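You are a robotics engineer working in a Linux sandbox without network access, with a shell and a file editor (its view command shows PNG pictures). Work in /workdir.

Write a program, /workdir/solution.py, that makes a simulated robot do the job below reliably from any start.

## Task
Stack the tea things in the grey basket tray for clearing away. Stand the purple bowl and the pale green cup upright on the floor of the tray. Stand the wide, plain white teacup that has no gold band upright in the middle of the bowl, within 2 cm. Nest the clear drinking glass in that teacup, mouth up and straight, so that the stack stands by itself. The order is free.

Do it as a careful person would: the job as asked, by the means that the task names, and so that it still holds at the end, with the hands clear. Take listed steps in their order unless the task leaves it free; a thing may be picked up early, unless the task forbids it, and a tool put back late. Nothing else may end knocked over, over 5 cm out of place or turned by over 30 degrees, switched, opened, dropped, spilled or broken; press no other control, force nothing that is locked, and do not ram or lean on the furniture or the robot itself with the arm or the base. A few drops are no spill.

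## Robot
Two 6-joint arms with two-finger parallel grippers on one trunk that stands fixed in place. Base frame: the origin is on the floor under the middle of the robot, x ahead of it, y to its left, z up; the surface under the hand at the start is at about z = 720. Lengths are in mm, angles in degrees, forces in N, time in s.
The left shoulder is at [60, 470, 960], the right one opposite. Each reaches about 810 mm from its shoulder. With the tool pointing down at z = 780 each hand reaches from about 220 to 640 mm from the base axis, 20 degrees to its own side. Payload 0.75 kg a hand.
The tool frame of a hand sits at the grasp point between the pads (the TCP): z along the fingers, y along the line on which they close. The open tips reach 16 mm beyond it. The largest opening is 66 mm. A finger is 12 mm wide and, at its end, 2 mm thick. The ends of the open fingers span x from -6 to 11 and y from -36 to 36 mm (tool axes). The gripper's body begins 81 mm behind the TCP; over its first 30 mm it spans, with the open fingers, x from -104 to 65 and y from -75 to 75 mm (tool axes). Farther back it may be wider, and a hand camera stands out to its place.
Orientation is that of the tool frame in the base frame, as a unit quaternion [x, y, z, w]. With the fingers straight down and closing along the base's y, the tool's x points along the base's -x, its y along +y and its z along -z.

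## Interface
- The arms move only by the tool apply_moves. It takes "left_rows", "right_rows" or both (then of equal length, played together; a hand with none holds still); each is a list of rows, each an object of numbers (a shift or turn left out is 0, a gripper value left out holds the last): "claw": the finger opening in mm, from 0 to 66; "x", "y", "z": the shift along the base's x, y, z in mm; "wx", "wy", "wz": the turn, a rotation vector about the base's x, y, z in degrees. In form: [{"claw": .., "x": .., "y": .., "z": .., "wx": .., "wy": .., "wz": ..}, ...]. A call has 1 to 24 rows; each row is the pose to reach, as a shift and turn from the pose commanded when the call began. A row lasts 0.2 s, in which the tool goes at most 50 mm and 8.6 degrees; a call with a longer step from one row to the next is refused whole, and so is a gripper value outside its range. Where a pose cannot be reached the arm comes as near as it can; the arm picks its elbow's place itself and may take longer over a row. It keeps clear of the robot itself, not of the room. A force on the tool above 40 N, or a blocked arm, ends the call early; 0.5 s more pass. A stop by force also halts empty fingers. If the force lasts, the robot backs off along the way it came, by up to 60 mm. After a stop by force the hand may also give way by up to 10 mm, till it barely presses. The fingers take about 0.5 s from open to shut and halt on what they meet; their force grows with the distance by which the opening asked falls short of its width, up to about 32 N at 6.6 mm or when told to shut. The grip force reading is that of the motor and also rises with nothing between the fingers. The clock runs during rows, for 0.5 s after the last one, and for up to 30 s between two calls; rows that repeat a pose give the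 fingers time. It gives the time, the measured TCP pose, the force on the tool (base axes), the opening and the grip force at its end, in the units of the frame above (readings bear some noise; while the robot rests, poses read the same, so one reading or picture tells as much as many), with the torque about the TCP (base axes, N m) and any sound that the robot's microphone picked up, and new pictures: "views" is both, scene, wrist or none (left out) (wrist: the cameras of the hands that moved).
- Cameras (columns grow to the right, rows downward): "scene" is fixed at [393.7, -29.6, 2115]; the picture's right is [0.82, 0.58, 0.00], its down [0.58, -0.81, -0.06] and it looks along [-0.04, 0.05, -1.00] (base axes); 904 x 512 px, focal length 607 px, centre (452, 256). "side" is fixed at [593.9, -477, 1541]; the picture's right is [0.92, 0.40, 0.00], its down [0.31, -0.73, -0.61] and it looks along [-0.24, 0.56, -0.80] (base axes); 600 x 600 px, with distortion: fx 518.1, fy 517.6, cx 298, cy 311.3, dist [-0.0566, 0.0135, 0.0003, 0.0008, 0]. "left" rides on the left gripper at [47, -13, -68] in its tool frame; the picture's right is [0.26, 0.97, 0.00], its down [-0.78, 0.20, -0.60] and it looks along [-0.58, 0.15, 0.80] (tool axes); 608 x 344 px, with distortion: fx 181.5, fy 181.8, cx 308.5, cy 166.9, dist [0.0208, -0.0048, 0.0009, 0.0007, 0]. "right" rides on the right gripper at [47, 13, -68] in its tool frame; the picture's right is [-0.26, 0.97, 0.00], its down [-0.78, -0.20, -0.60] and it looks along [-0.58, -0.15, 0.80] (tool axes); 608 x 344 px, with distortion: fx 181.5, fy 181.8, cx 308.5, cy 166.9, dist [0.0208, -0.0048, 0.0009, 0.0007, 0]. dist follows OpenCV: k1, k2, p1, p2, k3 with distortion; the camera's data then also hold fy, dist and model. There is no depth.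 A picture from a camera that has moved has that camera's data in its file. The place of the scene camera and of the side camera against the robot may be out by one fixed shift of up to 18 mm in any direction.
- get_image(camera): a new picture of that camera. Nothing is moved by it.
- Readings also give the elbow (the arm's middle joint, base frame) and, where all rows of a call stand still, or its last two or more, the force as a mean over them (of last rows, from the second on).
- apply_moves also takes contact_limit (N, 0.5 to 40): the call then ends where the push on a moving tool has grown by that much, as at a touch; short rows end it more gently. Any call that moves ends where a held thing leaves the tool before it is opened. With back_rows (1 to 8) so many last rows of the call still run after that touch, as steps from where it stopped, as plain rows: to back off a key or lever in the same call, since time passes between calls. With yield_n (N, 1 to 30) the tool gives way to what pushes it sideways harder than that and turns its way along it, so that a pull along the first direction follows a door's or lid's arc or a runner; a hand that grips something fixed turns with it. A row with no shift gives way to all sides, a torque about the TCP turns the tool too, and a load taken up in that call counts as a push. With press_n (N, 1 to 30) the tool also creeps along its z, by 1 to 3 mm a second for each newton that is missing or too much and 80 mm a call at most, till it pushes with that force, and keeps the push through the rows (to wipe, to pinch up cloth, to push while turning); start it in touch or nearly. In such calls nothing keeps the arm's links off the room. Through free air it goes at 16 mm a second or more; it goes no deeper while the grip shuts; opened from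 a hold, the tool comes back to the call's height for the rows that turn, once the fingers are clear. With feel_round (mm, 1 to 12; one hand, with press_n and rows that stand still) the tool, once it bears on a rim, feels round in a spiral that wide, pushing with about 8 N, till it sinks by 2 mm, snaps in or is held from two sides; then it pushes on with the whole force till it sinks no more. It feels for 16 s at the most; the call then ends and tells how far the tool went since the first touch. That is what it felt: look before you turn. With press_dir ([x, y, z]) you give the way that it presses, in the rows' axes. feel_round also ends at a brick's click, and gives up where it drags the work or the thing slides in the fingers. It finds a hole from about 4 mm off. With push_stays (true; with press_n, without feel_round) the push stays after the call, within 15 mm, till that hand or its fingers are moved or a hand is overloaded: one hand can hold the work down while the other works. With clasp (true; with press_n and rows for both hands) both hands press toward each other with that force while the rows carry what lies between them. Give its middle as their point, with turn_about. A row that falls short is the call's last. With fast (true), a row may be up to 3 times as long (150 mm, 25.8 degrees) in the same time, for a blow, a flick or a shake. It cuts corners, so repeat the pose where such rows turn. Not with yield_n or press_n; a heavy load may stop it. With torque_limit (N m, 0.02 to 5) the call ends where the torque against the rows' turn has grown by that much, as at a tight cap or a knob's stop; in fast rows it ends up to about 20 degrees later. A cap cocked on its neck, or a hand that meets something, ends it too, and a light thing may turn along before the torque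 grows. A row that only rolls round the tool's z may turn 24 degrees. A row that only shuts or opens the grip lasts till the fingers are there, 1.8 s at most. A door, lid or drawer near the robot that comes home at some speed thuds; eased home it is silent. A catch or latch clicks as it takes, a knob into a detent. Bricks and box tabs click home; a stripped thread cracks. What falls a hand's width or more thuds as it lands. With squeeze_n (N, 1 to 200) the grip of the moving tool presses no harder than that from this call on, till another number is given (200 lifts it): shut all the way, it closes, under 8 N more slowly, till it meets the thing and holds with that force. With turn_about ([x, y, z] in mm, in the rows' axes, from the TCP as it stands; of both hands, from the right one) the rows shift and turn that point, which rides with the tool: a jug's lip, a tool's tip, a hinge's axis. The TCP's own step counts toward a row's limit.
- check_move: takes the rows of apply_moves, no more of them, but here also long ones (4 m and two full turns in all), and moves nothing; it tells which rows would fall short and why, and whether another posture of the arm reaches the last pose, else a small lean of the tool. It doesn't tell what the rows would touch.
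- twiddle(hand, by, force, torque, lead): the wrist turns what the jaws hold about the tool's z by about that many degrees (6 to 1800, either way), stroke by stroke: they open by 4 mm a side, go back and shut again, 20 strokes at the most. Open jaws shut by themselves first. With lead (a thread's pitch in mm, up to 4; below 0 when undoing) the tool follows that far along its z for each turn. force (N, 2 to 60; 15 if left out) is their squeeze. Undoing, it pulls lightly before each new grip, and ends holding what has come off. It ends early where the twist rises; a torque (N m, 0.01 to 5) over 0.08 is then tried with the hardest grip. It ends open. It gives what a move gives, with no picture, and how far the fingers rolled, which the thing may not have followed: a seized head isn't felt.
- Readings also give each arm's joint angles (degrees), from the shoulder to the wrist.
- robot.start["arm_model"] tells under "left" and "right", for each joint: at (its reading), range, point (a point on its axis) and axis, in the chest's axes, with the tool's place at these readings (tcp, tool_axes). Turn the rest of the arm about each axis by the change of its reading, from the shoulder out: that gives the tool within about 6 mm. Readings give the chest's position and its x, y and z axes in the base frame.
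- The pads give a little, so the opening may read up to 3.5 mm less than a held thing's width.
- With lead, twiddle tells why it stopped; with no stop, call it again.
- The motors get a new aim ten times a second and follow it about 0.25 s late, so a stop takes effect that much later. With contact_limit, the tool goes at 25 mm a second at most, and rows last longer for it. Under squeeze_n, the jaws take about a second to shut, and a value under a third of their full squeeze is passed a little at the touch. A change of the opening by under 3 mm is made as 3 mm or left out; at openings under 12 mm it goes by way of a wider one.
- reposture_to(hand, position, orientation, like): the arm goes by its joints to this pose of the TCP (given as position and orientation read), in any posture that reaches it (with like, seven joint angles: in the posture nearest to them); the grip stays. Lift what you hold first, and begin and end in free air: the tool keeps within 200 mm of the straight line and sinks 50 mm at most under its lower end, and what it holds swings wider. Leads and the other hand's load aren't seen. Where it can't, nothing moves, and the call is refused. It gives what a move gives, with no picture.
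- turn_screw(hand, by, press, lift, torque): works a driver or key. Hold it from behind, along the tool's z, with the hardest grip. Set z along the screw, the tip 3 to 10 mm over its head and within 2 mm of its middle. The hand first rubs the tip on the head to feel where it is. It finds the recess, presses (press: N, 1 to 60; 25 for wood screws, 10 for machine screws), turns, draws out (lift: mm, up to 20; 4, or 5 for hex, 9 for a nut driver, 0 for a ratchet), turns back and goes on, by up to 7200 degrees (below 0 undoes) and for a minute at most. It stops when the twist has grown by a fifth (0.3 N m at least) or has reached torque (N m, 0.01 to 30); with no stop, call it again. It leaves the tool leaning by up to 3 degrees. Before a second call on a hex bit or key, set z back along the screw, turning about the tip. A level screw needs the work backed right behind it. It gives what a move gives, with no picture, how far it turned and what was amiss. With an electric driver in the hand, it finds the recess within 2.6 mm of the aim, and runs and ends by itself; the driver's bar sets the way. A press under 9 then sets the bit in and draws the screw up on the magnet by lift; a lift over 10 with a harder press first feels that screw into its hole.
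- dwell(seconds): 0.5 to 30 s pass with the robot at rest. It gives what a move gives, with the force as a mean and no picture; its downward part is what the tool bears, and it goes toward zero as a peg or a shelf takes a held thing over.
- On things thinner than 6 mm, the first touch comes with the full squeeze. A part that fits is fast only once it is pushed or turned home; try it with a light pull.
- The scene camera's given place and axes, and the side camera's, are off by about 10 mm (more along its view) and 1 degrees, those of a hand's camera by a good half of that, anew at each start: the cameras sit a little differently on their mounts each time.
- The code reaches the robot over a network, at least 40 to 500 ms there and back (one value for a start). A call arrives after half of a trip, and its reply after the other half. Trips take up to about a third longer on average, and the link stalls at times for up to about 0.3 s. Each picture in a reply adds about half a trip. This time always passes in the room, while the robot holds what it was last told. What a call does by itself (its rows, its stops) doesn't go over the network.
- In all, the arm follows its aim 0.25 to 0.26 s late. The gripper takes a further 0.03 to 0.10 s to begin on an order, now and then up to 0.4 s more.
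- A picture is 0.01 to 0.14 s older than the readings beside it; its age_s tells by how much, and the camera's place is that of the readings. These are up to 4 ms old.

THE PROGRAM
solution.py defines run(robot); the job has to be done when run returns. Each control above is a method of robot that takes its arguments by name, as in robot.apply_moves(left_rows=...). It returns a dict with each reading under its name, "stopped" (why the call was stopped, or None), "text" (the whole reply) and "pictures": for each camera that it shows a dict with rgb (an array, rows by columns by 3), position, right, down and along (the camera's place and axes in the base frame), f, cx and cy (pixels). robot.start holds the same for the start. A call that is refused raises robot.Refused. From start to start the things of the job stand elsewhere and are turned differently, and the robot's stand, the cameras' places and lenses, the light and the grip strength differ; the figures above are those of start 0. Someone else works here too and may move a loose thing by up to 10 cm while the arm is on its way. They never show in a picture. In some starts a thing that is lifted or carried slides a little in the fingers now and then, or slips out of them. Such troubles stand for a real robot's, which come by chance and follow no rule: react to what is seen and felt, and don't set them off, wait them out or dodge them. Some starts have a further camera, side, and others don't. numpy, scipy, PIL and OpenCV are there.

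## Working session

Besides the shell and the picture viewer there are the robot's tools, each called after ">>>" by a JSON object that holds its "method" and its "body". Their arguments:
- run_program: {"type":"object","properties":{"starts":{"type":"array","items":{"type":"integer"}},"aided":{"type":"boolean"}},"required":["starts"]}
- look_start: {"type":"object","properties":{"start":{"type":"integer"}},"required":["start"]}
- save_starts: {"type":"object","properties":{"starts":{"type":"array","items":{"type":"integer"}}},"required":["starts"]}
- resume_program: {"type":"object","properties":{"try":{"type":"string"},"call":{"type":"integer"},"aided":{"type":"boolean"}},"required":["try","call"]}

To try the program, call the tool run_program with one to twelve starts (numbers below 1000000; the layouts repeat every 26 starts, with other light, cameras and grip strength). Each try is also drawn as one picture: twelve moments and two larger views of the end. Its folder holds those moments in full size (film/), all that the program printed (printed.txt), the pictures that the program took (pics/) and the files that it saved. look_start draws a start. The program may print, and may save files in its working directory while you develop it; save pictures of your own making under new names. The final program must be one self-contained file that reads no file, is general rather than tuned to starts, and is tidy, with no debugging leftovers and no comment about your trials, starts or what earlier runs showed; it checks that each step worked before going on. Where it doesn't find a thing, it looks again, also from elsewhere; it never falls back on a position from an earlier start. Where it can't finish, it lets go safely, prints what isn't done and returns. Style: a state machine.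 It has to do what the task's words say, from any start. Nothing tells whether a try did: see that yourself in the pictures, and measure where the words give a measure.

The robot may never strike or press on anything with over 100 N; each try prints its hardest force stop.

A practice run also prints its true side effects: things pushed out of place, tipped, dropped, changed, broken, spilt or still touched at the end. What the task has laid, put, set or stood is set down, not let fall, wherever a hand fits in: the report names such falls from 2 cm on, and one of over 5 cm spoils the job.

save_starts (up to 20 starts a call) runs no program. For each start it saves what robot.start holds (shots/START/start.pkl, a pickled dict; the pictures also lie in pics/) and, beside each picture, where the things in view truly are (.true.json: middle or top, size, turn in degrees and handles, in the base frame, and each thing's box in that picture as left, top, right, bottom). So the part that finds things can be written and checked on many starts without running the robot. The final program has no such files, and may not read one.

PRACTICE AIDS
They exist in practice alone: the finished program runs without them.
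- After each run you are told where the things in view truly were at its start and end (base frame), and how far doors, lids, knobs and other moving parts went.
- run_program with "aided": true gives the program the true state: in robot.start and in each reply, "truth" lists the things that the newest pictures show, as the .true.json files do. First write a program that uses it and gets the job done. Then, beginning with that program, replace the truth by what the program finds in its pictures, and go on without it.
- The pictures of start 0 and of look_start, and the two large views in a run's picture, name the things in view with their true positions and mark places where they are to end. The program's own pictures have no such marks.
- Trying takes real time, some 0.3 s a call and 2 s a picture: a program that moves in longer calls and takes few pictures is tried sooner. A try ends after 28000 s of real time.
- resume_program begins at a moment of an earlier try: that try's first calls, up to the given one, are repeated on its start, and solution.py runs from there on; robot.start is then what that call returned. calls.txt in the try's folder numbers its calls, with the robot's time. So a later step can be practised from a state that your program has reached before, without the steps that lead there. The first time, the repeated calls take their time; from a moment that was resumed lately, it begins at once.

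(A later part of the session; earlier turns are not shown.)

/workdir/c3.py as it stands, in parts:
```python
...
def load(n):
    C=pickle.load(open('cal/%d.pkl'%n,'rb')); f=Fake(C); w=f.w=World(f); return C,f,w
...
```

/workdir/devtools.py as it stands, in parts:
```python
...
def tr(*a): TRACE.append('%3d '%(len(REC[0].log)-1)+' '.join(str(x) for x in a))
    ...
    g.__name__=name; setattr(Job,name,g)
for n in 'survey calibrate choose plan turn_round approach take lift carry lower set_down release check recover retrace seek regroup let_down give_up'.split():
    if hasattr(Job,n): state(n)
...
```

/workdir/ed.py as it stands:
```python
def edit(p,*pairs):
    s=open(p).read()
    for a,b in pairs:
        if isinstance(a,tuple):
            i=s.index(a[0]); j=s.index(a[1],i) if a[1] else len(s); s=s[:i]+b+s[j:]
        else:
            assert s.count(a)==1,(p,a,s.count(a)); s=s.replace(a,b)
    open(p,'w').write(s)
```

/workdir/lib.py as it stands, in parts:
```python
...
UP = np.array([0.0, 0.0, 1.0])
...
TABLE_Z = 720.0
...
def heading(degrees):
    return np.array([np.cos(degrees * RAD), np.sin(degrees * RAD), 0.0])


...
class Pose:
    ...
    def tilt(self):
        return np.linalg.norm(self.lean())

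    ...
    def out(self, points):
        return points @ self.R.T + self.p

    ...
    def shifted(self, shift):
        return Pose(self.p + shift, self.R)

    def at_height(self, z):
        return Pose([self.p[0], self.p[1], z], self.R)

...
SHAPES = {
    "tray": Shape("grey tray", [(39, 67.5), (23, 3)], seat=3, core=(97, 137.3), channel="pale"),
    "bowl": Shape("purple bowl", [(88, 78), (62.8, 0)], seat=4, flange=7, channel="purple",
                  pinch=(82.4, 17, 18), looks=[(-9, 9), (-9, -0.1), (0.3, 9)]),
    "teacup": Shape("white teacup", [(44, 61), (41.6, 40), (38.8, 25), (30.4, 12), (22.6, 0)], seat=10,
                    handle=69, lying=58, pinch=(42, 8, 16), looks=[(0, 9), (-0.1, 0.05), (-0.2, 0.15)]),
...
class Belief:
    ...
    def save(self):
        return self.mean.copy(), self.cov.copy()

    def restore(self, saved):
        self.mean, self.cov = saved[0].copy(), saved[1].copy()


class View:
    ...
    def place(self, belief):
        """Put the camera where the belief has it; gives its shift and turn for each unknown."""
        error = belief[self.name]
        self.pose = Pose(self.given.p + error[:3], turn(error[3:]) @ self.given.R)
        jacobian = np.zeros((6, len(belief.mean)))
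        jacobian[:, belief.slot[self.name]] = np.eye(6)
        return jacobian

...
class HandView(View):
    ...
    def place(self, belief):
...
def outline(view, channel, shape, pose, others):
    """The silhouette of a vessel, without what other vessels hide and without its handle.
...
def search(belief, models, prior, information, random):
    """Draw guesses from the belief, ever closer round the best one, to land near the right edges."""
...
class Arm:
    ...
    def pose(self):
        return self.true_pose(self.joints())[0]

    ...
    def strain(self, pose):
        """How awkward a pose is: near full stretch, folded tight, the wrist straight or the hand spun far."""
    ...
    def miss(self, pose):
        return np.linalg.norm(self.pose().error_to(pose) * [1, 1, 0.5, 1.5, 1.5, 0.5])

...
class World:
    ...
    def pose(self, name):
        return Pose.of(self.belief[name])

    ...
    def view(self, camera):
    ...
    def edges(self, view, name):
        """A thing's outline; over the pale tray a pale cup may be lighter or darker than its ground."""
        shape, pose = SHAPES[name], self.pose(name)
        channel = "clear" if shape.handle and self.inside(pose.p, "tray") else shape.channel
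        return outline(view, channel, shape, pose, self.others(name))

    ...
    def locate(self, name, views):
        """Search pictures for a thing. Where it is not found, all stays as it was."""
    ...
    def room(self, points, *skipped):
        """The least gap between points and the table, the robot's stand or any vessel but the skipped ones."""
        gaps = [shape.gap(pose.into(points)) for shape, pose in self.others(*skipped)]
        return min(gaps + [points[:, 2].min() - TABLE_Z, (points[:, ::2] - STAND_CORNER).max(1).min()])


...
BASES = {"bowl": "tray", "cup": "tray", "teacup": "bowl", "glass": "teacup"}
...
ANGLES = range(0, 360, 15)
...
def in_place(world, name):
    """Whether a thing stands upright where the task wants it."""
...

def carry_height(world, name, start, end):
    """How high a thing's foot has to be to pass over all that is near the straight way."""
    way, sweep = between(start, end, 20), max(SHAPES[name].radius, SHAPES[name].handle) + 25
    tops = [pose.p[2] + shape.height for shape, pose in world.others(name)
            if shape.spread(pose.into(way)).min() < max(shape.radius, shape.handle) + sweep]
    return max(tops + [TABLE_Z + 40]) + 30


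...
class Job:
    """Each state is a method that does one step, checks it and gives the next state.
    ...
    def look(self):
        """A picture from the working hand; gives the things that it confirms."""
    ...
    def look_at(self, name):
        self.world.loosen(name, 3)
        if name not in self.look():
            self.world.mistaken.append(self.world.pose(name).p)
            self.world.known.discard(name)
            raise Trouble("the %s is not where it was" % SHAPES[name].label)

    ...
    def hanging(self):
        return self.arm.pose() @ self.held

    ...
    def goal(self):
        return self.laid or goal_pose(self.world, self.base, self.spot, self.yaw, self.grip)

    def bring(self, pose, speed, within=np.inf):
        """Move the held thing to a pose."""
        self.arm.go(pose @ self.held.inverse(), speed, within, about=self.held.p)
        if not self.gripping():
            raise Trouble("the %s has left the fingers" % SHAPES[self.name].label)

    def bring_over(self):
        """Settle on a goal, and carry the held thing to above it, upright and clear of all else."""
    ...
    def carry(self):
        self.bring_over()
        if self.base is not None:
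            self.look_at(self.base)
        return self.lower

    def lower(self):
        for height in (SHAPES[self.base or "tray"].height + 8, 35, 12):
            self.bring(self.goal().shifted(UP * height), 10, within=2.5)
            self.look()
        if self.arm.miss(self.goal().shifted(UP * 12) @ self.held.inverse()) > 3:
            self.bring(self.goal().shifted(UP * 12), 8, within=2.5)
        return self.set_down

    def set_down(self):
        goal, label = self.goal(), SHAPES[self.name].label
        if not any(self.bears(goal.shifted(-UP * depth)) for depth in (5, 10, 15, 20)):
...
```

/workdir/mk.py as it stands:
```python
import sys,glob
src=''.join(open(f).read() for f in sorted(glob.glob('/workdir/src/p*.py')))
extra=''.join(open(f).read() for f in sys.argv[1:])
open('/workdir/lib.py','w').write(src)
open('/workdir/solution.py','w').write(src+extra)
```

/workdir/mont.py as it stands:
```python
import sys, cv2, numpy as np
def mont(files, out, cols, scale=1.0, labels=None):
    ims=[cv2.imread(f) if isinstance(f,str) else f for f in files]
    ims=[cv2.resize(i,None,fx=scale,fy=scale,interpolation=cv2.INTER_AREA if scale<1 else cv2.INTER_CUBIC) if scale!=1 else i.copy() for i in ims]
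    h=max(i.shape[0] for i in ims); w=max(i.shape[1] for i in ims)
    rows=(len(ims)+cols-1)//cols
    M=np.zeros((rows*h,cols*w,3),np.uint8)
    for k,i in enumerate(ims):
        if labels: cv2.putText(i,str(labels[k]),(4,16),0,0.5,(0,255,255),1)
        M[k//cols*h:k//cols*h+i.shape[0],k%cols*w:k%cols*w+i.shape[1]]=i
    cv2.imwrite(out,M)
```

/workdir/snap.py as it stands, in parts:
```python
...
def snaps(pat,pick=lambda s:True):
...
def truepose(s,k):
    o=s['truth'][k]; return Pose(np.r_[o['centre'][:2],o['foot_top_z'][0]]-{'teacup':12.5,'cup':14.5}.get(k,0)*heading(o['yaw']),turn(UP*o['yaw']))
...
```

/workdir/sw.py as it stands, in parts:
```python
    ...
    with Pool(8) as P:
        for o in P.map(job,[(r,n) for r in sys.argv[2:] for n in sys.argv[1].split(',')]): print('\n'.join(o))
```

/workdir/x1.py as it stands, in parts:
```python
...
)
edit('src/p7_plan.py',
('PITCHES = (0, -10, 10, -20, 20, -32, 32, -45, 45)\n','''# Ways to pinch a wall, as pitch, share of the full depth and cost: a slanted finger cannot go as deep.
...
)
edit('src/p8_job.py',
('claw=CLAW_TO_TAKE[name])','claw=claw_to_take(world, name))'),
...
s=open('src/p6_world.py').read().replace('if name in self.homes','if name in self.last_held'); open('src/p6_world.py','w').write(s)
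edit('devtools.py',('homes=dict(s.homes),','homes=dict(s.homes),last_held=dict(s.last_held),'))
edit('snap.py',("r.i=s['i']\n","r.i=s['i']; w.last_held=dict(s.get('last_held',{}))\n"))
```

View /workdir/v/a.png

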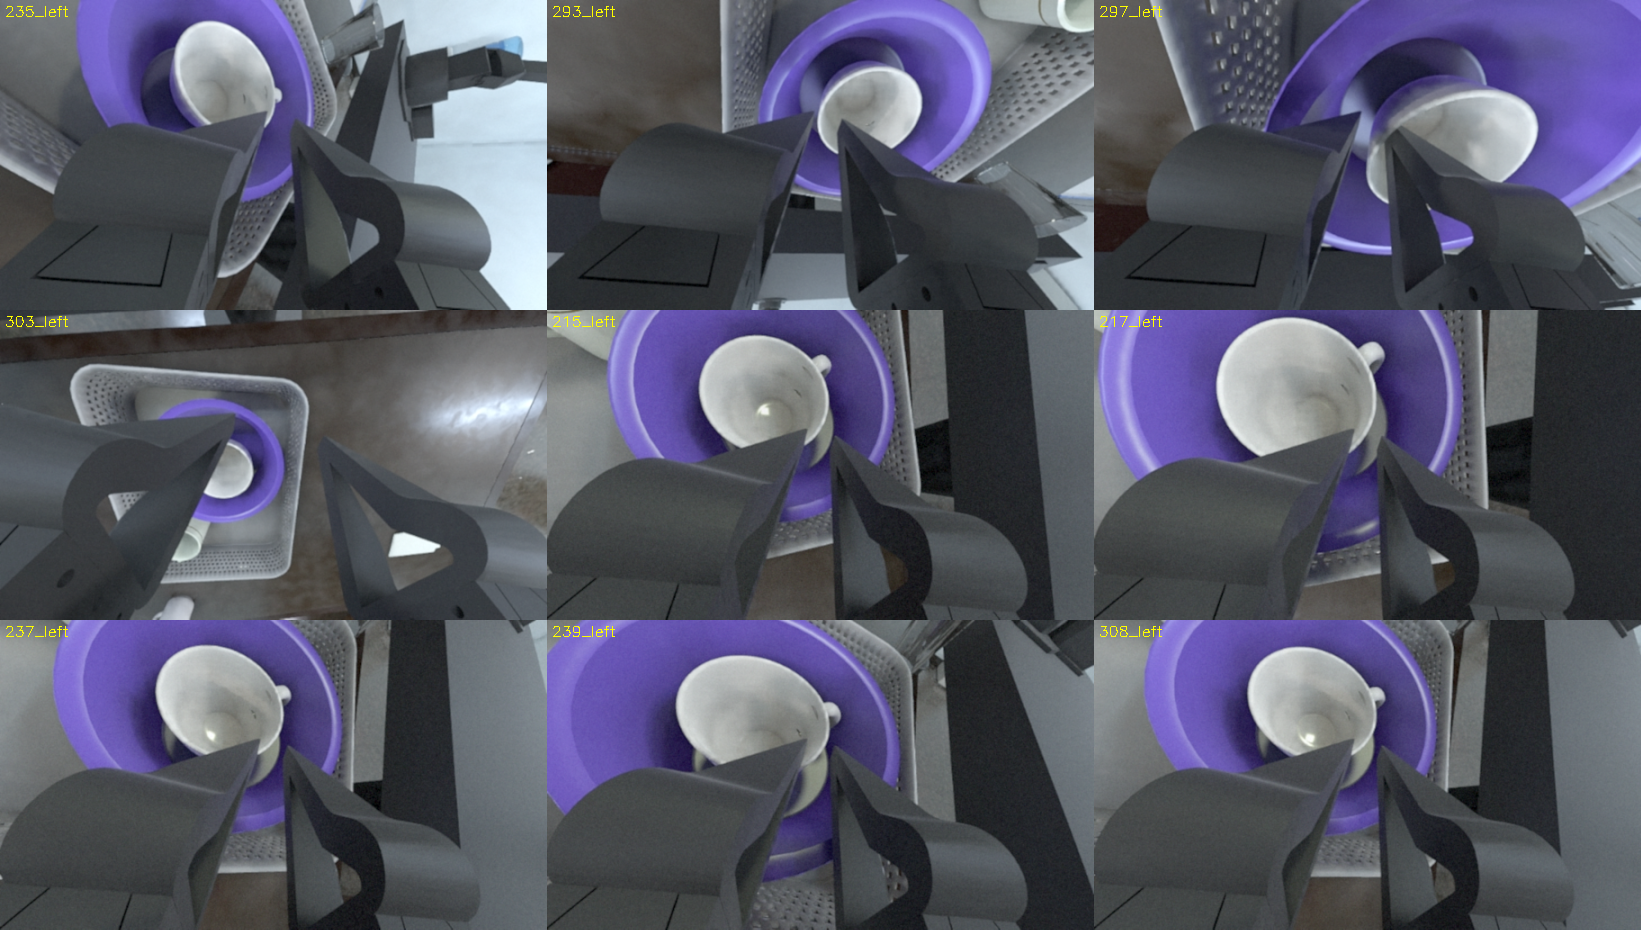

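```bash
cd /workdir && ls -d runs/04[0-6]*/snaps.pkl runs/03[6-9]*/snaps.pkl | cut -d/ -f2 | cut -d_ -f1 | uniq -c | tr '\n' ' '; cat > rl.py <<'E'
"""find a placed thing again after it has been forgotten"""
import sys
from multiprocessing import Pool
from snap import *
def job(a):
    run,name,nxt=a; views={}; out=[]; got=None
    S=pickle.load(open('/workdir/runs/%s/snaps.pkl'%run,'rb'))
    idx=[s['i'] for s in S if s['state']=='check' and s['name']==name]
    if not idx: return []
    after=[s['i'] for s in S if s['i']>idx[-1] and s['camera'] in('scene','side')]
    after=[i for i in after if i<=after[0]+1]
    for s,w,v in snaps(run+'/',lambda s:s['i'] in after): views[s['camera']]=v
    t=truepose(s,name); saved=w.belief.save()
    for cams in (list(views),['scene'])[:len(views)]:
      for n in (0,1,3):
        w.belief.restore(saved); w.known.add(name); old=w.pose(name); w.mistaken=[old.p]*n; w.known.discard(name)
        if hasattr(w,'miss'): w.mistaken=[]; [w.miss(name) for _ in range(n)]
        vs=[views[c] for c in cams]
        for v in vs: v.place(w.belief)
        ok=w.locate(name,vs); p=w.pose(name)
        out.append('%s n%d %s e%.0f t%.0f%s'%(len(cams),n,'' if ok else 'LOST',np.linalg.norm(p.p-t.p),p.tilt(),'' if in_place(w,name) else ' BAD'))
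    return ['%s %s: '%(run,name)+' | '.join(out)]
if __name__=='__main__':
    runs=sorted(d.split('/')[-2] for a in sys.argv[2:] for d in glob.glob('/workdir/runs/%s*/snaps.pkl'%a))
    with Pool(2) as P:
        for o in P.imap(job,[(r,n,None) for n in sys.argv[1].split(',') for r in runs]):
            if o: print('\n'.join(o),flush=True)
E
time OMP_NUM_THREADS=1 python3 rl.py teacup 049 046
```

```text
      4 036      12 037      12 038      12 039      12 040      12 041       8 042       8 043       6 044       6 045       8 046 046_start176 teacup: 2 n0  e6 t1 | 2 n1  e6 t1 | 2 n3  e36 t51 BAD | 1 n0  e8 t1 | 1 n1  e6 t1 | 1 n3  e6 t1
046_start177 teacup: 2 n0  e2 t1 | 2 n1  e3 t0 | 2 n3  e36 t47 BAD | 1 n0  e5 t4 | 1 n1  e3 t1 | 1 n3  e34 t47 BAD
046_start178 teacup: 2 n0  e6 t2 | 2 n1  e6 t2 | 2 n3  e42 t46 BAD | 1 n0  e4 t1 | 1 n1  e4 t1 | 1 n3  e41 t47 BAD
046_start179 teacup: 2 n0  e2 t1 | 2 n1  e2 t1 | 2 n3  e37 t43 BAD | 1 n0  e3 t2 | 1 n1  e3 t2 | 1 n3  e41 t47 BAD
046_start181 teacup: 2 n0  e2 t2 | 2 n1  e2 t2 | 2 n3  e4 t1 | 1 n0  e5 t1 | 1 n1  e5 t1 | 1 n3  e35 t47 BAD
046_start182 teacup: 2 n0  e4 t3 | 2 n1  e3 t1 | 2 n3  e43 t49 BAD | 1 n0  e4 t2 | 1 n1  e4 t2 | 1 n3  e45 t50 BAD
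046_start183 teacup: 2 n0  e5 t3 | 2 n1  e4 t1 | 2 n3  e44 t55 BAD | 1 n0  e3 t1 | 1 n1  e3 t1 | 1 n3  e36 t46 BAD
046_start184 teacup: 2 n0  e3 t1 | 2 n1  e3 t1 | 2 n3  e42 t49 BAD | 1 n0  e3 t1 | 1 n1  e3 t1 | 1 n3  e43 t49 BAD
049_start212 teacup: 2 n0  e1 t2 | 2 n1  e1 t2 | 2 n3  e40 t48 BAD | 1 n0  e2 t1 | 1 n1  e2 t1 | 1 n3  e40 t50 BAD
049_start222 teacup: 2 n0  e10 t1 | 2 n1  e9 t0 | 2 n3  e49 t49 BAD | 1 n0  e9 t2 | 1 n1  e9 t2 | 1 n3  e42 t49 BAD
real	0m18.801s
user	0m33.137s
sys	0m0.987s
```

```bash
cd /workdir && python3 - <<'E'
from ed import edit
edit('src/p7_plan.py',
('''def carry_height(world, name, start, end):''',
'''def sidestep(world, view, name, base):
    """A shift of the hand from where it took a picture, so that it and the held thing hide less of the base."""
    shape, cover = SHAPES[base], [(SHAPES[name], world.pose(name))]

    def cost(shift):
        shown = outline(view, shape.channel, shape, world.pose(base).shifted(-shift), cover).points
        return view.arm.strain(view.tool.shifted(shift)) + np.linalg.norm(shift) / 15 - min(len(shown), 40) / 2

    return min((heading(way) * distance for way, distance in product(ANGLES[::2], (40, 70, 100))), key=cost)


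def carry_height(world, name, start, end):'''))
edit('src/p8_job.py',
('''            self.world.mistaken.append(self.world.pose(name).p)
''','''            if name == self.name:
                self.world.mistaken.append(self.world.pose(name).p)
'''),
('''        self.bring_over()
        if self.base is not None:
            self.look_at(self.base)
        return self.lower
''','''        self.bring_over()
        return self.lower if self.base is None else self.aim

    def aim(self):
        """Check on the base; where the hand and what it holds hide most of it, do so from a little aside."""
        world, height = self.world, self.hanging().p[2]
        self.look()
        hidden = len(world.edges(self.views[0], self.base).points) < 26
        if hidden:
            self.bring(self.hanging().shifted(sidestep(world, self.views[0], self.name, self.base)), 14)
        self.look_at(self.base)
        if hidden:
            self.bring(self.goal().at_height(height), 14)
        return self.lower
'''))
edit('devtools.py',("take lift carry lower","take lift carry aim lower"))
E
cat > shift.py <<'E'


# ---- practice only: first stand a thing elsewhere with the arm, then do the job
SHIFT=('glass',150,285,75,100)
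_choose=Job.choose; _step=[0]
def choose(s):
    w=s.world; name=SHIFT[0]
    if _step[0]==0:
        _step[0]=1; r=_choose(s); rng=np.random.default_rng(int(abs(s.robot.start['left_position'][0])*1000))
        s.name,s.base=name,None
        for _ in range(50):
            p=w.pose(name).shifted(heading(rng.uniform(*SHIFT[1:3]))*rng.uniform(*SHIFT[3:5]))
            if w.room(p.out(SHAPES[name].points)+UP*15,name)>10: break
        w.homes[name]=p.at_height(TABLE_Z).p; tr('STAGE to',p.p)
        return s.plan
    if _step[0]==1:
        _step[0]=2
        for d in (w.homes,w.last_held,w.backdrops): d.pop(name,None)
        w.tried.clear(); w.known.discard(name); s.attempts=dict.fromkeys(BASES,0)
    return _choose(s)
Job.choose=choose
E
python3 mk.py devtools.py shift.py && awk 'length>115' lib.py | wc -l
```

```text
0
```

>>> {"method": "run_program", "body": {"starts": [212,222,206,208,215,220,200,211], "aided": true}}

```text
start 212: the program ran to its end; ended at 385 s after 188 calls; force stops 0; side effects: none; picture: runs/050_start212/film.png
truly, at the start (base frame, mm): purple plastic bowl middle [314.0, 345.0, 760.0], turned -143.0 degrees; grey basket tray top [413.0, -83.0, 723.0], turned 82.0 degrees; gold-banded cup middle [435.0, -304.0, 755.0], turned -90.0 degrees; teacup middle [520.0, 178.0, 751.0], turned -90.0 degrees; purple tub top [314.0, 345.0, 724.0], turned -143.0 degrees; drinking glass middle [320.0, -290.0, 774.0], turned -90.0 degrees; teacup top [520.0, 190.0, 727.0], turned -90.0 degrees; grey basket tray middle [413.0, -83.0, 754.0], turned 82.0 degrees; paper napkin middle [627.0, 353.0, 725.0], its own corners [[582.0, 407.0, 724.0], [599.0, 290.0, 725.0], [672.0, 300.0, 725.0], [656.0, 417.0, 725.0]], 100%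 lying open; paper napkin middle [630.0, 357.0, 724.0], its own corners [[587.0, 411.0, 724.0], [599.0, 294.0, 724.0], [673.0, 302.0, 724.0], [661.0, 419.0, 724.0]], 100% lying open; paper napkin middle [636.0, 349.0, 724.0], its own corners [[600.0, 408.0, 724.0], [599.0, 290.0, 724.0], [673.0, 290.0, 724.0], [673.0, 408.0, 724.0]], 100% lying open; small paper scrap middle [654.0, -73.0, 721.0], its own corners [[649.0, -62.0, 721.0], [649.0, -84.0, 721.0], [659.0, -84.0, 721.0], [659.0, -62.0, 720.0]], 100% lying open
truly, at the end (base frame, mm): purple plastic bowl middle [352.0, -53.0, 763.0], turned -40.0 degrees; grey basket tray top [413.0, -83.0, 723.0], turned 82.0 degrees; gold-banded cup middle [489.0, -152.0, 758.0], turned -25.0 degrees; teacup middle [345.0, -61.0, 758.0], turned -153.0 degrees; purple tub top [352.0, -53.0, 727.0], turned -40.0 degrees; drinking glass middle [356.0, -55.0, 793.0], turned -4.0 degrees; teacup top [355.0, -55.0, 734.0], turned -153.0 degrees; pink tea box lid middle [520.0, -455.0, 765.0], turned 25.0 degrees; left zip lip middle [231.0, -645.0, 723.0], turned -86.0 degrees; pink tea box middle [520.0, -455.0, 743.0], turned 25.0 degrees; clear zip bag middle [298.0, -700.0, 727.0]; middle zip lip middle [235.0, -705.0, 723.0], turned -86.0 degrees; pink sugar box lid middle [565.0, -550.0, 765.0], turned 28.0 degrees; bag clip catch middle [505.0, -622.0, 725.0], turned to -0.0 degrees (shut 0.0, open 35.0); pink sugar box middle [565.0, -550.0, 743.0], turned 28.0 degrees; bag clip arm middle [482.0, -664.0, 725.0], turned to 0.0 degrees (shut 0.0, open 70.0)
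truly, parts that move: bag clip catch turns from 0 (shut) to 35 (open) degrees: -0 at the start, -0 to -0 on the way, -0 at the end; bag clip arm turns from 0 (shut) to 70 (open) degrees: 0 at the start, 0 to 0 on the way, 0 at the end

start 222: the program ran to its end; ended at 419 s after 202 calls; force stops 0; side effects: none; picture: runs/050_start222/film.png
truly, at the start (base frame, mm): purple plastic bowl middle [306.0, 253.0, 760.0], turned 148.0 degrees; grey basket tray top [421.0, -46.0, 723.0], turned -85.0 degrees; gold-banded cup middle [435.0, -304.0, 755.0], turned -90.0 degrees; teacup middle [520.0, 178.0, 751.0], turned -90.0 degrees; purple tub top [306.0, 253.0, 724.0], turned 148.0 degrees; drinking glass middle [320.0, -290.0, 774.0], turned -90.0 degrees; teacup top [520.0, 190.0, 727.0], turned -90.0 degrees; grey basket tray middle [421.0, -46.0, 754.0], turned -85.0 degrees
truly, at the end (base frame, mm): purple plastic bowl middle [360.0, -29.0, 763.0], turned 177.0 degrees; grey basket tray top [421.0, -46.0, 723.0], turned -85.0 degrees; gold-banded cup middle [504.0, -107.0, 758.0], turned -46.0 degrees; teacup middle [357.0, -41.0, 758.0], turned -132.0 degrees; purple tub top [360.0, -29.0, 727.0], turned 177.0 degrees; drinking glass middle [365.0, -31.0, 793.0], turned 30.0 degrees; teacup top [365.0, -32.0, 734.0], turned -132.0 degrees; pink tea box lid middle [520.0, -455.0, 765.0], turned 25.0 degrees; left zip lip middle [231.0, -645.0, 723.0], turned -86.0 degrees; pink tea box middle [520.0, -455.0, 743.0], turned 25.0 degrees; clear zip bag middle [298.0, -700.0, 727.0]; pink sugar box lid middle [565.0, -550.0, 765.0], turned 28.0 degrees; middle zip lip middle [235.0, -705.0, 723.0], turned -86.0 degrees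; pink sugar box middle [565.0, -550.0, 743.0], turned 28.0 degrees; yellow bag clip middle [483.0, -669.0, 725.0], turned 62.0 degrees
truly, parts that move: bag clip arm turns from 0 (shut) to 70 (open) degrees: 0 at the start, 0 to 0 on the way, 0 at the end; bag clip catch turns from 0 (shut) to 35 (open) degrees: -0 at the start, -0 to -0 on the way, -0 at the end
approach: the pale green cup is not where it was

start 206: the program ran to its end; ended at 364 s after 194 calls; force stops 0; side effects: none; picture: runs/050_start206/film.png
truly, at the start (base frame, mm): purple plastic bowl middle [320.0, 282.0, 760.0], turned -33.0 degrees; grey basket tray top [440.0, -50.0, 723.0], turned -90.0 degrees; gold-banded cup middle [435.0, -304.0, 755.0], turned -90.0 degrees; teacup middle [520.0, 178.0, 751.0], turned -90.0 degrees; purple tub top [320.0, 282.0, 724.0], turned -33.0 degrees; drinking glass middle [320.0, -290.0, 774.0], turned -90.0 degrees; teacup top [520.0, 190.0, 727.0], turned -90.0 degrees; grey basket tray middle [440.0, -50.0, 754.0], turned -90.0 degrees; paper napkin middle [627.0, 353.0, 725.0], its own corners [[582.0, 407.0, 724.0], [599.0, 290.0, 725.0], [672.0, 300.0, 725.0], [656.0, 417.0, 725.0]], 100% lying open; paper napkin middle [630.0, 357.0, 724.0], its own corners [[587.0, 411.0, 724.0], [599.0, 294.0, 724.0], [673.0, 302.0, 724.0], [661.0, 419.0, 724.0]], 100% lying open; paper napkin middle [636.0, 349.0, 724.0], its own corners [[600.0, 408.0, 724.0], [599.0, 290.0, 724.0], [673.0, 290.0, 724.0], [673.0, 408.0, 724.0]], 100% lying open
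truly, at the end (base frame, mm): purple plastic bowl middle [383.0, -24.0, 763.0], turned -163.0 degrees; grey basket tray top [440.0, -50.0, 723.0], turned -90.0 degrees; gold-banded cup middle [519.0, -112.0, 758.0], turned -15.0 degrees; teacup middle [381.0, -33.0, 758.0], turned -135.0 degrees; purple tub top [383.0, -24.0, 727.0], turned -163.0 degrees; drinking glass middle [390.0, -24.0, 793.0], turned 9.0 degrees; teacup top [390.0, -24.0, 734.0], turned -135.0 degrees; pink tea box lid middle [520.0, -455.0, 765.0], turned 25.0 degrees; left zip lip middle [231.0, -645.0, 723.0], turned -86.0 degrees; pink tea box middle [520.0, -455.0, 743.0], turned 25.0 degrees; clear zip bag middle [298.0, -700.0, 727.0]; middle zip lip middle [235.0, -705.0, 723.0], turned -86.0 degrees; pink sugar box lid middle [565.0, -550.0, 765.0], turned 28.0 degrees; bag clip catch middle [505.0, -622.0, 725.0], turned to -0.0 degrees (shut 0.0, open 35.0); pink sugar box middle [565.0, -550.0, 743.0], turned 28.0 degrees; bag clip arm middle [482.0, -664.0, 725.0], turned to 0.0 degrees (shut 0.0, open 70.0)
truly, parts that move: bag clip catch turns from 0 (shut) to 35 (open) degrees: -0 at the start, -0 to -0 on the way, -0 at the end; bag clip arm turns from 0 (shut) to 70 (open) degrees: 0 at the start, 0 to 0 on the way, 0 at the end

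start 208: the program ran to its end; ended at 395 s after 183 calls; force stops 0; side effects: none; picture: runs/050_start208/film.png
truly, at the start (base frame, mm): purple plastic bowl middle [323.0, 320.0, 760.0], turned -24.0 degrees; grey basket tray top [441.0, -38.0, 723.0], turned -91.0 degrees; gold-banded cup middle [435.0, -304.0, 755.0], turned -90.0 degrees; teacup middle [520.0, 178.0, 751.0], turned -90.0 degrees; purple tub top [323.0, 320.0, 724.0], turned -24.0 degrees; drinking glass middle [320.0, -290.0, 774.0], turned -90.0 degrees; teacup top [520.0, 190.0, 727.0], turned -90.0 degrees; grey basket tray middle [441.0, -38.0, 754.0], turned -91.0 degrees; paper napkin middle [627.0, 354.0, 725.0], its own corners [[582.0, 407.0, 724.0], [599.0, 290.0, 725.0], [672.0, 300.0, 725.0], [656.0, 417.0, 725.0]], 100% lying open; paper napkin middle [630.0, 357.0, 724.0], its own corners [[587.0, 412.0, 724.0], [599.0, 294.0, 724.0], [673.0, 302.0, 724.0], [660.0, 419.0, 724.0]], 100% lying open; paper napkin middle [636.0, 349.0, 724.0], its own corners [[599.0, 408.0, 724.0], [599.0, 290.0, 724.0], [673.0, 290.0, 724.0], [673.0, 408.0, 724.0]], 100% lying open
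truly, at the end (base frame, mm): purple plastic bowl middle [383.0, -14.0, 763.0], turned -100.0 degrees; grey basket tray top [441.0, -38.0, 723.0], turned -91.0 degrees; gold-banded cup middle [519.0, -100.0, 758.0], turned -14.0 degrees; teacup middle [384.0, -21.0, 758.0], turned -119.0 degrees; purple tub top [383.0, -14.0, 727.0], turned -100.0 degrees; drinking glass middle [390.0, -10.0, 793.0], turned 42.0 degrees; teacup top [390.0, -10.0, 734.0], turned -119.0 degrees; pink tea box lid middle [520.0, -455.0, 765.0], turned 25.0 degrees; left zip lip middle [231.0, -645.0, 723.0], turned -86.0 degrees; pink tea box middle [520.0, -455.0, 743.0], turned 25.0 degrees; clear zip bag middle [298.0, -700.0, 727.0]; middle zip lip middle [235.0, -705.0, 723.0], turned -86.0 degrees; pink sugar box lid middle [565.0, -550.0, 765.0], turned 28.0 degrees; pink sugar box middle [565.0, -550.0, 743.0], turned 28.0 degrees; bag clip arm middle [482.0, -663.0, 725.0], turned to 0.0 degrees (shut 0.0, open 70.0); yellow bag clip middle [483.0, -669.0, 725.0], turned 62.0 degrees
truly, parts that move: bag clip arm turns from 0 (shut) to 70 (open) degrees: 0 at the start, 0 to 0 on the way, 0 at the end; bag clip catch turns from 0 (shut) to 35 (open) degrees: -0 at the start, -0 to -0 on the way, -0 at the end

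start 215: the program ran to its end; ended at 384 s after 191 calls; force stops 0; side effects: none; picture: runs/050_start215/film.png
truly, at the start (base frame, mm): purple plastic bowl middle [319.0, 280.0, 760.0], turned -168.0 degrees; grey basket tray top [453.0, -52.0, 723.0], turned 93.0 degrees; gold-banded cup middle [435.0, -304.0, 755.0], turned -90.0 degrees; teacup middle [520.0, 178.0, 751.0], turned -90.0 degrees; purple tub top [319.0, 280.0, 724.0], turned -168.0 degrees; drinking glass middle [320.0, -290.0, 774.0], turned -90.0 degrees; teacup top [520.0, 190.0, 727.0], turned -90.0 degrees; grey basket tray middle [453.0, -52.0, 754.0], turned 93.0 degrees; paper napkin middle [627.0, 353.0, 725.0], its own corners [[582.0, 407.0, 724.0], [599.0, 290.0, 725.0], [672.0, 300.0, 725.0], [656.0, 417.0, 725.0]], 100% lying open; paper napkin middle [630.0, 357.0, 724.0], its own corners [[587.0, 411.0, 724.0], [599.0, 294.0, 724.0], [673.0, 302.0, 724.0], [661.0, 419.0, 724.0]], 100% lying open; paper napkin middle [636.0, 349.0, 724.0], its own corners [[600.0, 408.0, 724.0], [599.0, 290.0, 724.0], [673.0, 290.0, 724.0], [673.0, 408.0, 724.0]], 100% lying open
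truly, at the end (base frame, mm): purple plastic bowl middle [389.0, -29.0, 763.0], turned 72.0 degrees; grey basket tray top [453.0, -52.0, 723.0], turned 93.0 degrees; gold-banded cup middle [529.0, -102.0, 758.0], turned 20.0 degrees; teacup middle [389.0, -44.0, 758.0], turned -135.0 degrees; purple tub top [389.0, -29.0, 727.0], turned 72.0 degrees; drinking glass middle [397.0, -34.0, 793.0], turned 25.0 degrees; teacup top [398.0, -36.0, 734.0], turned -135.0 degrees; left zip lip middle [231.0, -645.0, 723.0], turned -86.0 degrees; pink tea box lid middle [520.0, -455.0, 765.0], turned 25.0 degrees; pink tea box middle [520.0, -455.0, 743.0], turned 25.0 degrees; clear zip bag middle [298.0, -700.0, 727.0]; middle zip lip middle [235.0, -705.0, 723.0], turned -86.0 degrees; pink sugar box lid middle [565.0, -550.0, 765.0], turned 28.0 degrees; bag clip arm middle [482.0, -664.0, 725.0], turned to 0.0 degrees (shut 0.0, open 70.0); pink sugar box middle [565.0, -550.0, 743.0], turned 28.0 degrees; yellow bag clip middle [483.0, -669.0, 725.0], turned 62.0 degrees
truly, parts that move: bag clip arm turns from 0 (shut) to 70 (open) degrees: 0 at the start, 0 to 0 on the way, 0 at the end; bag clip catch turns from 0 (shut) to 35 (open) degrees: -0 at the start, -0 to -0 on the way, -0 at the end

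start 220: the program ran to its end; ended at 372 s after 207 calls; force stops 0; side effects: none; picture: runs/050_start220/film.png
truly, at the start (base frame, mm): purple plastic bowl middle [360.0, 211.0, 760.0], turned -89.0 degrees; grey basket tray top [440.0, -50.0, 723.0], turned -90.0 degrees; gold-banded cup middle [435.0, -304.0, 755.0], turned -90.0 degrees; teacup middle [520.0, 178.0, 751.0], turned -90.0 degrees; purple tub top [360.0, 211.0, 724.0], turned -89.0 degrees; drinking glass middle [320.0, -290.0, 774.0], turned -90.0 degrees; teacup top [520.0, 190.0, 727.0], turned -90.0 degrees; grey basket tray middle [440.0, -50.0, 754.0], turned -90.0 degrees; paper napkin middle [627.0, 354.0, 725.0], its own corners [[582.0, 407.0, 724.0], [599.0, 290.0, 725.0], [672.0, 300.0, 725.0], [656.0, 417.0, 725.0]], 100% lying open; paper napkin middle [630.0, 357.0, 724.0], its own corners [[587.0, 412.0, 724.0], [599.0, 294.0, 724.0], [673.0, 302.0, 724.0], [660.0, 419.0, 724.0]], 100% lying open; paper napkin middle [636.0, 349.0, 724.0], its own corners [[599.0, 408.0, 724.0], [599.0, 290.0, 724.0], [673.0, 290.0, 724.0], [673.0, 408.0, 724.0]], 100% lying open
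truly, at the end (base frame, mm): purple plastic bowl middle [377.0, -29.0, 763.0], turned 167.0 degrees; grey basket tray top [440.0, -50.0, 723.0], turned -90.0 degrees; gold-banded cup middle [520.0, -114.0, 758.0], turned -23.0 degrees; teacup middle [377.0, -38.0, 758.0], turned -133.0 degrees; purple tub top [377.0, -29.0, 727.0], turned 167.0 degrees; drinking glass middle [386.0, -29.0, 793.0], turned 13.0 degrees; teacup top [385.0, -30.0, 734.0], turned -133.0 degrees; pink tea box lid middle [520.0, -455.0, 765.0], turned 25.0 degrees; left zip lip middle [231.0, -645.0, 723.0], turned -86.0 degrees; pink tea box middle [520.0, -455.0, 743.0], turned 25.0 degrees; clear zip bag middle [298.0, -700.0, 727.0]; middle zip lip middle [235.0, -705.0, 723.0], turned -86.0 degrees; pink sugar box lid middle [565.0, -550.0, 765.0], turned 28.0 degrees; pink sugar box middle [565.0, -550.0, 743.0], turned 28.0 degrees; right zip lip middle [239.0, -764.0, 723.0], turned -86.0 degrees
truly, parts that move: bag clip arm turns from 0 (shut) to 70 (open) degrees: 0 at the start, 0 to 0 on the way, 0 at the end; bag clip catch turns from 0 (shut) to 35 (open) degrees: -0 at the start, -0 to -0 on the way, -0 at the end
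carry: the right arm was stopped: stopped in row 6 (right hand): the held thing left the tool; the commanded pose is now the measured one

start 200: the program ran to its end; ended at 323 s after 188 calls; force stops 0; side effects: none; picture: runs/050_start200/film.png
truly, at the start (base frame, mm): purple plastic bowl middle [282.0, 353.0, 760.0], turned -127.0 degrees; grey basket tray top [403.0, -18.0, 723.0], turned -85.0 degrees; gold-banded cup middle [435.0, -254.0, 755.0], turned -90.0 degrees; teacup middle [520.0, 228.0, 751.0], turned -90.0 degrees; purple tub top [282.0, 353.0, 724.0], turned -127.0 degrees; drinking glass middle [320.0, -240.0, 774.0], turned -90.0 degrees; teacup top [520.0, 240.0, 727.0], turned -90.0 degrees; grey basket tray middle [403.0, -18.0, 754.0], turned -85.0 degrees; pink tea box lid middle [520.0, -405.0, 765.0], turned 25.0 degrees; paper napkin middle [627.0, 403.0, 725.0], its own corners [[582.0, 457.0, 724.0], [599.0, 340.0, 725.0], [672.0, 350.0, 725.0], [656.0, 467.0, 725.0]], 100% lying open; paper napkin middle [630.0, 407.0, 724.0], its own corners [[587.0, 461.0, 724.0], [599.0, 344.0, 724.0], [673.0, 352.0, 724.0], [661.0, 469.0, 724.0]], 100% lying open; paper napkin middle [636.0, 399.0, 724.0], its own corners [[600.0, 458.0, 724.0], [599.0, 340.0, 724.0], [673.0, 340.0, 724.0], [674.0, 458.0, 724.0]], 100% lying open; small paper scrap middle [654.0, -23.0, 721.0], its own corners [[649.0, -12.0, 721.0], [649.0, -34.0, 721.0], [659.0, -34.0, 721.0], [659.0, -12.0, 720.0]], 100% lying open
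truly, at the end (base frame, mm): purple plastic bowl middle [344.0, -6.0, 763.0], turned -83.0 degrees; grey basket tray top [403.0, -18.0, 723.0], turned -85.0 degrees; gold-banded cup middle [494.0, -74.0, 758.0], turned -8.0 degrees; teacup middle [348.0, -14.0, 758.0], turned -117.0 degrees; purple tub top [344.0, -6.0, 727.0], turned -83.0 degrees; drinking glass middle [354.0, -4.0, 793.0], turned -3.0 degrees; teacup top [354.0, -4.0, 734.0], turned -117.0 degrees; left zip lip middle [231.0, -595.0, 723.0], turned -86.0 degrees; pink tea box lid middle [520.0, -405.0, 765.0], turned 25.0 degrees; clear zip bag middle [298.0, -650.0, 727.0]; middle zip lip middle [235.0, -655.0, 723.0], turned -86.0 degrees; pink tea box middle [520.0, -405.0, 743.0], turned 25.0 degrees; pink sugar box lid middle [565.0, -500.0, 765.0], turned 28.0 degrees; bag clip catch middle [505.0, -572.0, 725.0], turned to -0.0 degrees (shut 0.0, open 35.0); bag clip arm middle [482.0, -614.0, 725.0], turned to 0.0 degrees (shut 0.0, open 70.0); right zip lip middle [239.0, -714.0, 723.0], turned -86.0 degrees
truly, parts that move: bag clip catch turns from 0 (shut) to 35 (open) degrees: -0 at the start, -0 to -0 on the way, -0 at the end; bag clip arm turns from 0 (shut) to 70 (open) degrees: 0 at the start, 0 to 0 on the way, 0 at the end

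start 211: the program ran to its end; ended at 320 s after 187 calls; force stops 0; side effects: none; picture: runs/050_start211/film.png
truly, at the start (base frame, mm): purple plastic bowl middle [340.0, 277.0, 760.0], turned -121.0 degrees; grey basket tray top [376.0, -15.0, 723.0], turned -94.0 degrees; gold-banded cup middle [435.0, -254.0, 755.0], turned -90.0 degrees; teacup middle [520.0, 228.0, 751.0], turned -90.0 degrees; purple tub top [340.0, 277.0, 724.0], turned -121.0 degrees; drinking glass middle [320.0, -240.0, 774.0], turned -90.0 degrees; teacup top [520.0, 240.0, 727.0], turned -90.0 degrees; grey basket tray middle [376.0, -15.0, 754.0], turned -94.0 degrees; paper napkin middle [627.0, 403.0, 725.0], its own corners [[582.0, 457.0, 724.0], [599.0, 340.0, 725.0], [672.0, 350.0, 725.0], [656.0, 467.0, 725.0]], 100% lying open; small paper scrap middle [654.0, -23.0, 721.0], its own corners [[649.0, -12.0, 721.0], [649.0, -34.0, 721.0], [659.0, -34.0, 721.0], [659.0, -12.0, 720.0]], 100% lying open; paper napkin middle [630.0, 407.0, 724.0], its own corners [[587.0, 461.0, 724.0], [599.0, 344.0, 724.0], [673.0, 352.0, 724.0], [661.0, 469.0, 724.0]], 100% lying open; paper napkin middle [636.0, 399.0, 724.0], its own corners [[600.0, 458.0, 724.0], [599.0, 340.0, 724.0], [673.0, 340.0, 724.0], [674.0, 458.0, 724.0]], 100% lying open
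truly, at the end (base frame, mm): purple plastic bowl middle [317.0, -1.0, 763.0], turned -121.0 degrees; grey basket tray top [376.0, -15.0, 723.0], turned -94.0 degrees; gold-banded cup middle [463.0, -82.0, 758.0], turned -13.0 degrees; teacup middle [315.0, -9.0, 758.0], turned -122.0 degrees; purple tub top [317.0, -1.0, 727.0], turned -121.0 degrees; drinking glass middle [321.0, 1.0, 793.0], turned -12.0 degrees; teacup top [321.0, 1.0, 734.0], turned -122.0 degrees; left zip lip middle [231.0, -595.0, 723.0], turned -86.0 degrees; clear zip bag middle [298.0, -650.0, 727.0]; pink tea box lid middle [520.0, -405.0, 765.0], turned 25.0 degrees; middle zip lip middle [235.0, -655.0, 723.0], turned -86.0 degrees; pink tea box middle [520.0, -405.0, 743.0], turned 25.0 degrees; pink sugar box lid middle [565.0, -500.0, 765.0], turned 28.0 degrees; right zip lip middle [239.0, -714.0, 723.0], turned -86.0 degrees; bag clip arm middle [482.0, -614.0, 725.0], turned to 0.0 degrees (shut 0.0, open 70.0); yellow bag clip middle [483.0, -619.0, 725.0], turned 62.0 degrees
truly, parts that move: bag clip catch turns from 0 (shut) to 35 (open) degrees: -0 at the start, -0 to -0 on the way, -0 at the end; bag clip arm turns from 0 (shut) to 70 (open) degrees: 0 at the start, 0 to 0 on the way, 0 at the end
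```

```bash
cd /workdir && python3 - <<'E'
import glob,re
for d in sorted(glob.glob('runs/050_*')):
    T=open(d+'/trace.txt').read().split('\n'); print(d,[l[4:] for l in T if 'STAGE' in l])
    st=None
    for i,l in enumerate(T):
        m=re.match(r'\s*\d+ == (\w+) (\w+)',l)
        if m: st,nm=m.groups()
        if st=='plan' and nm=='glass' and ' grip' in l: print('   ',l)
        if st=='aim' and nm=='glass' and ('fit#' in l and 'teacup' in l or ' at ' in l or 'move' in l): print('   ',l[:130])
        if 'TROUBLE' in l: print('   ',nm,l[:130])
E
```

```text
runs/050_start200 ['STAGE to [ 312.8 -316.8  720. ]']
     29  grip right [10.7 30.5 85.7]  pitch -0
    156  grip right [24.5 21.1 85.7]  pitch 0
    172   fit#146 right tray 66/1.00 bowl 50/1.00 teacup 35/1.00 cup 27/1.00
    173   fit#151 right tray 65/1.00 bowl 52/1.00 teacup 40/0.90 cup 29/1.00
    173  at teacup [ 349.3   -4.7  727.6    0.1   -0.1 -120. ] TRUE [353.7  -3.9 727. ] tilt 0 yaw -117.0
runs/050_start206 ['STAGE to [ 276.2 -360.1  719.9]']
     28  grip right [-22.1  25.   98.7]  pitch 32
    160  grip right [ 2.  33.3 98.7]  pitch 32
    176   fit#141 right tray 99/1.00 bowl 40/1.00 teacup 7/1.00 cup 50/1.00
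    177   move right [279.9  -0.7 931.8] v 14 err [-0.6 -2.7 -1.2  0.1 -0.2  0.1] F [ -5.9 -25.8  -5.5] w 4.8 elb 52 j6 -66 
    178   fit#145 right tray 75/1.00 bowl 59/1.00 teacup 38/0.97 cup 0/0.00
    178  at teacup [ 392.6  -27.8  727.6    0.1    0.  -135. ] TRUE [389.8 -24.2 727. ] tilt 0 yaw -135.0
    179   move right [368.1 -50.3 932.5] v 14 err [ 0.3  1.  -1.6 -0.6  0.3  0. ] F [11.1 21.  -2.1] w 4.8 elb 60 j6 -73 
runs/050_start208 ['STAGE to [ 325.  -362.8  720. ]']
     28  grip right [ 2.4 32.8 91.9]  pitch 10
    151  grip right [18.4 27.2 91.9]  pitch 10
    167   fit#148 right tray 95/1.00 bowl 81/1.00 teacup 33/0.73 cup 36/0.97
    168   fit#152 right tray 94/1.00 bowl 81/1.00 teacup 31/1.00 cup 36/0.97
    168  at teacup [ 388.   -10.   727.5    0.1   -0.3 -120. ] TRUE [391.1 -10.1 727. ] tilt 0 yaw -119.0
runs/050_start211 ['STAGE to [ 319.1 -320.9  720. ]']
     29  grip right [10.7 30.5 85.7]  pitch -0
    155  grip right [24.5 21.1 85.7]  pitch 0
    171   fit#144 right tray 79/1.00 bowl 58/1.00 teacup 41/1.00 cup 18/1.00
    172   fit#149 right tray 77/1.00 bowl 57/1.00 teacup 40/1.00 cup 17/1.00
    172  at teacup [ 322.4   -0.8  727.1    0.    -0.2 -120. ] TRUE [323.8  -0.5 727. ] tilt 0 yaw -123.0
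runs/050_start212 ['STAGE to [ 243.6 -254.6  720. ]']
     28  grip right [ 2.4 32.8 91.9]  pitch 10
    157  grip right [ 2.4 32.8 91.9]  pitch 10
    172   fit#145 right tray 99/1.00 bowl 73/1.00 teacup 26/1.00 cup 34/0.97
    173   fit#149 right tray 97/1.00 bowl 74/1.00 teacup 31/1.00 cup 35/0.97
    173  at teacup [ 358.7  -56.8  727.    -0.1   -0.3 -150. ] TRUE [360.1 -55.3 727. ] tilt 0 yaw -153.0
runs/050_start215 ['STAGE to [ 244.9 -305.2  719.9]']
     28  grip right [-6.4 32.7 98.1]  pitch 20
    156  grip right [-6.7 32.7 98.7]  pitch 32
    172   fit#147 right tray 111/1.00 bowl 34/1.00 teacup 1/1.00 cup 47/1.00
    173   move right [293.3  -7.2 927.9] v 14 err [-1.8 -0.3  0.3  0.1 -0.3  0.1] F [ -7.2 -28.6  -5.6] w 6.2 elb 50 j6 -59 
    174   fit#152 right tray 78/1.00 bowl 71/1.00 teacup 34/1.00 cup 12/1.00
    174  at teacup [ 401.2  -33.4  727.4    0.2    0.  -135. ] TRUE [398.  -33.3 727. ] tilt 0 yaw -136.0
    175   move right [378.8 -56.3 927.6] v 14 err [ 1.6  0.1 -1.7 -0.3  0.1  0.3] F [14.5 27.2 -1.2] w 6.2 elb 59 j6 -68 
runs/050_start220 ['STAGE to [ 285.7 -359.4  720. ]']
     28  grip right [-6.4 32.7 98.1]  pitch 20
    152  grip right [ 2.3 33.2 98.1]  pitch 20
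    glass 165 !! TROUBLE carry the right arm was stopped: stopped in row 6 (right hand): the held thing left the tool; the commanded pose is
    174  grip right [ 2.3 33.2 98.1]  pitch 20
    190   fit#170 right tray 80/1.00 bowl 55/1.00 teacup 17/1.00 cup 43/1.00
    191   move right [338.8 -11.3 929.3] v 14 err [ 0.5  0.6 -0.4 -0.1  0.2 -0.1] F [-13.1 -30.2  -7.2] w 5.1 elb 41 j6 -59 
    192   fit#175 right tray 77/1.00 bowl 72/1.00 teacup 38/0.97 cup 18/1.00
    192  at teacup [ 390.4  -29.5  727.3    0.2   -0.2 -135. ] TRUE [386.5 -27.9 727. ] tilt 0 yaw -133.0
    193   move right [360.9 -45.5 929.7] v 14 err [-0.4 -0.5 -1.5 -0.1  0.2  0.1] F [14.7 27.9 -0.2] w 5.1 elb 54 j6 -60 
runs/050_start222 ['STAGE to [ 284.4 -374.7  720. ]']
     28  grip right [ 2.3 33.2 98.1]  pitch 20
    cup  93 !! TROUBLE approach the pale green cup is not where it was
    167  grip right [ 2.  33.3 98.7]  pitch 32
    183   fit#169 right tray 116/1.00 bowl 40/1.00 teacup 5/0.80 cup 45/1.00
    184   move right [251.7 -11.4 928.6] v 14 err [ 1.1 -1.2  0.6 -0.1  0.2  0.1] F [ -4.1 -26.2  -4.6] w 6.4 elb 58 j6 -58 
    185   fit#174 right tray 82/1.00 bowl 73/1.00 teacup 35/1.00 cup 14/1.00
    185  at teacup [ 363.4  -36.1  727.5    0.1   -0.  -135. ] TRUE [367.7 -29.  727. ] tilt 0 yaw -134.0
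    186   move right [339.5 -59.4 931.2] v 14 err [-0.8  1.3 -0.6  0.1  0.3 -0.2] F [ 8.1 25.1 -1.7] w 6.4 elb 65 j6 -65 
```

```bash
cd /workdir && python3 - <<'E'
import glob,re,numpy as np
rows=[]
for f in glob.glob('runs/0[345]*/trace.txt'):
    for l in open(f):
        m=re.search(r'move (\w+) \[.*?\] v (\d+) err .*? F \[(.*?)\] w [\d.-]+ elb (-?\d+) j6 (-?\d+) (.*)',l)
        if m and int(m[2])>4: rows.append((int(m[4]),np.linalg.norm(np.array(m[3].split(),float)),'STOP' in m[6] and 'left the tool' not in m[6]))
r=np.array(rows)
for lo in range(25,130,10):
    s=r[(r[:,0]>=lo)&(r[:,0]<lo+10)]
    if len(s): print(lo,len(s),np.percentile(s[:,1],[50,90,99,100]).round(0),int(s[:,2].sum()))
E
python3 rep.py 050 2>&1 | cut -c1-200
```

```text
35 28 [10. 34. 35. 36.] 0
45 713 [20. 29. 33. 36.] 0
55 2477 [10. 27. 30. 33.] 0
65 1141 [ 9. 23. 28. 35.] 3
75 986 [12. 20. 23. 35.] 1
85 1182 [10. 18. 22. 40.] 7
95 1020 [10. 17. 19. 21.] 0
105 1802 [10. 14. 17. 34.] 1
115 1963 [11. 14. 17. 22.] 0
125 70 [11. 15. 18. 19.] 0
050_start200 cal 10 0.95 low g 0.61 b 1.00 c 0.83 t 0.96 | axis 10 box 9 glass 1 tilt [0, 0, 0, 0] []
050_start206 cal 10 0.90 low g 0.68 b 0.77 c 0.86 t 0.97 | axis 7 box 9 glass 0 tilt [0, 0, 0, 1] []
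050_start208 cal 10 0.90 low g 0.62 b 0.91 c 0.85 t 0.97 | axis 8 box 7 glass 0 tilt [0, 0, 0, 1] []
050_start211 cal 10 0.94 low g 0.70 b 1.00 c 0.86 t 0.95 | axis 5 box 8 glass 1 tilt [0, 0, 0, 1] []
050_start212 cal 10 0.96 low g 0.66 b 1.00 c 0.91 t 0.99 | axis 5 box 11 glass 0 tilt [0, 0, 0, 1] []
050_start215 cal 10 0.92 low g 0.65 b 0.82 c 0.86 t 1.00 | axis 11 box 15 glass 1 tilt [0, 0, 0, 2] []
050_start220 cal 10 0.93 low g 0.68 b 0.87 c 0.88 t 0.97 | axis 9 box 9 glass 0 tilt [0, 0, 0, 1] ['carry/glass moved 53']
050_start222 cal 10 0.94 low g 0.67 b 1.00 c 0.84 t 0.97 | axis 6 box 12 glass 1 tilt [0, 0, 0, 2] ['approach/cup moved 58']
```

```bash
cd /workdir && sed -i 's/Pool(8)/Pool(2)/; s/P.map(job/P.imap(job/; s/print(.\\n.\.join(o))/print("\\n".join(o),flush=True)/' sw.py && tail -3 sw.py && R=$(ls -d runs/040_* runs/041_* runs/042_* | xargs -n1 basename | awk -F_start '!s[$2%26]++') && echo $R && (OMP_NUM_THREADS=1 OPENBLAS_NUM_THREADS=1 nohup python3 sw.py glass,teacup,cup,bowl $R > sw.txt 2>&1 &) ; sleep 570; wc -l sw.txt
```

```text
if __name__=='__main__':
    with Pool(2) as P:
        for o in P.imap(job,[(r,n) for r in sys.argv[2:] for n in sys.argv[1].split(',')]): print("\n".join(o),flush=True)
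040_start139 040_start140 040_start141 040_start142 040_start143 040_start144 040_start145 040_start146 040_start147 040_start148 040_start30 040_start999331 041_start180157 041_start200149 041_start290158 041_start310150 041_start400159 041_start640153 041_start750154 041_start860155 042_start161 042_start162 042_start164
539 sw.txt
```

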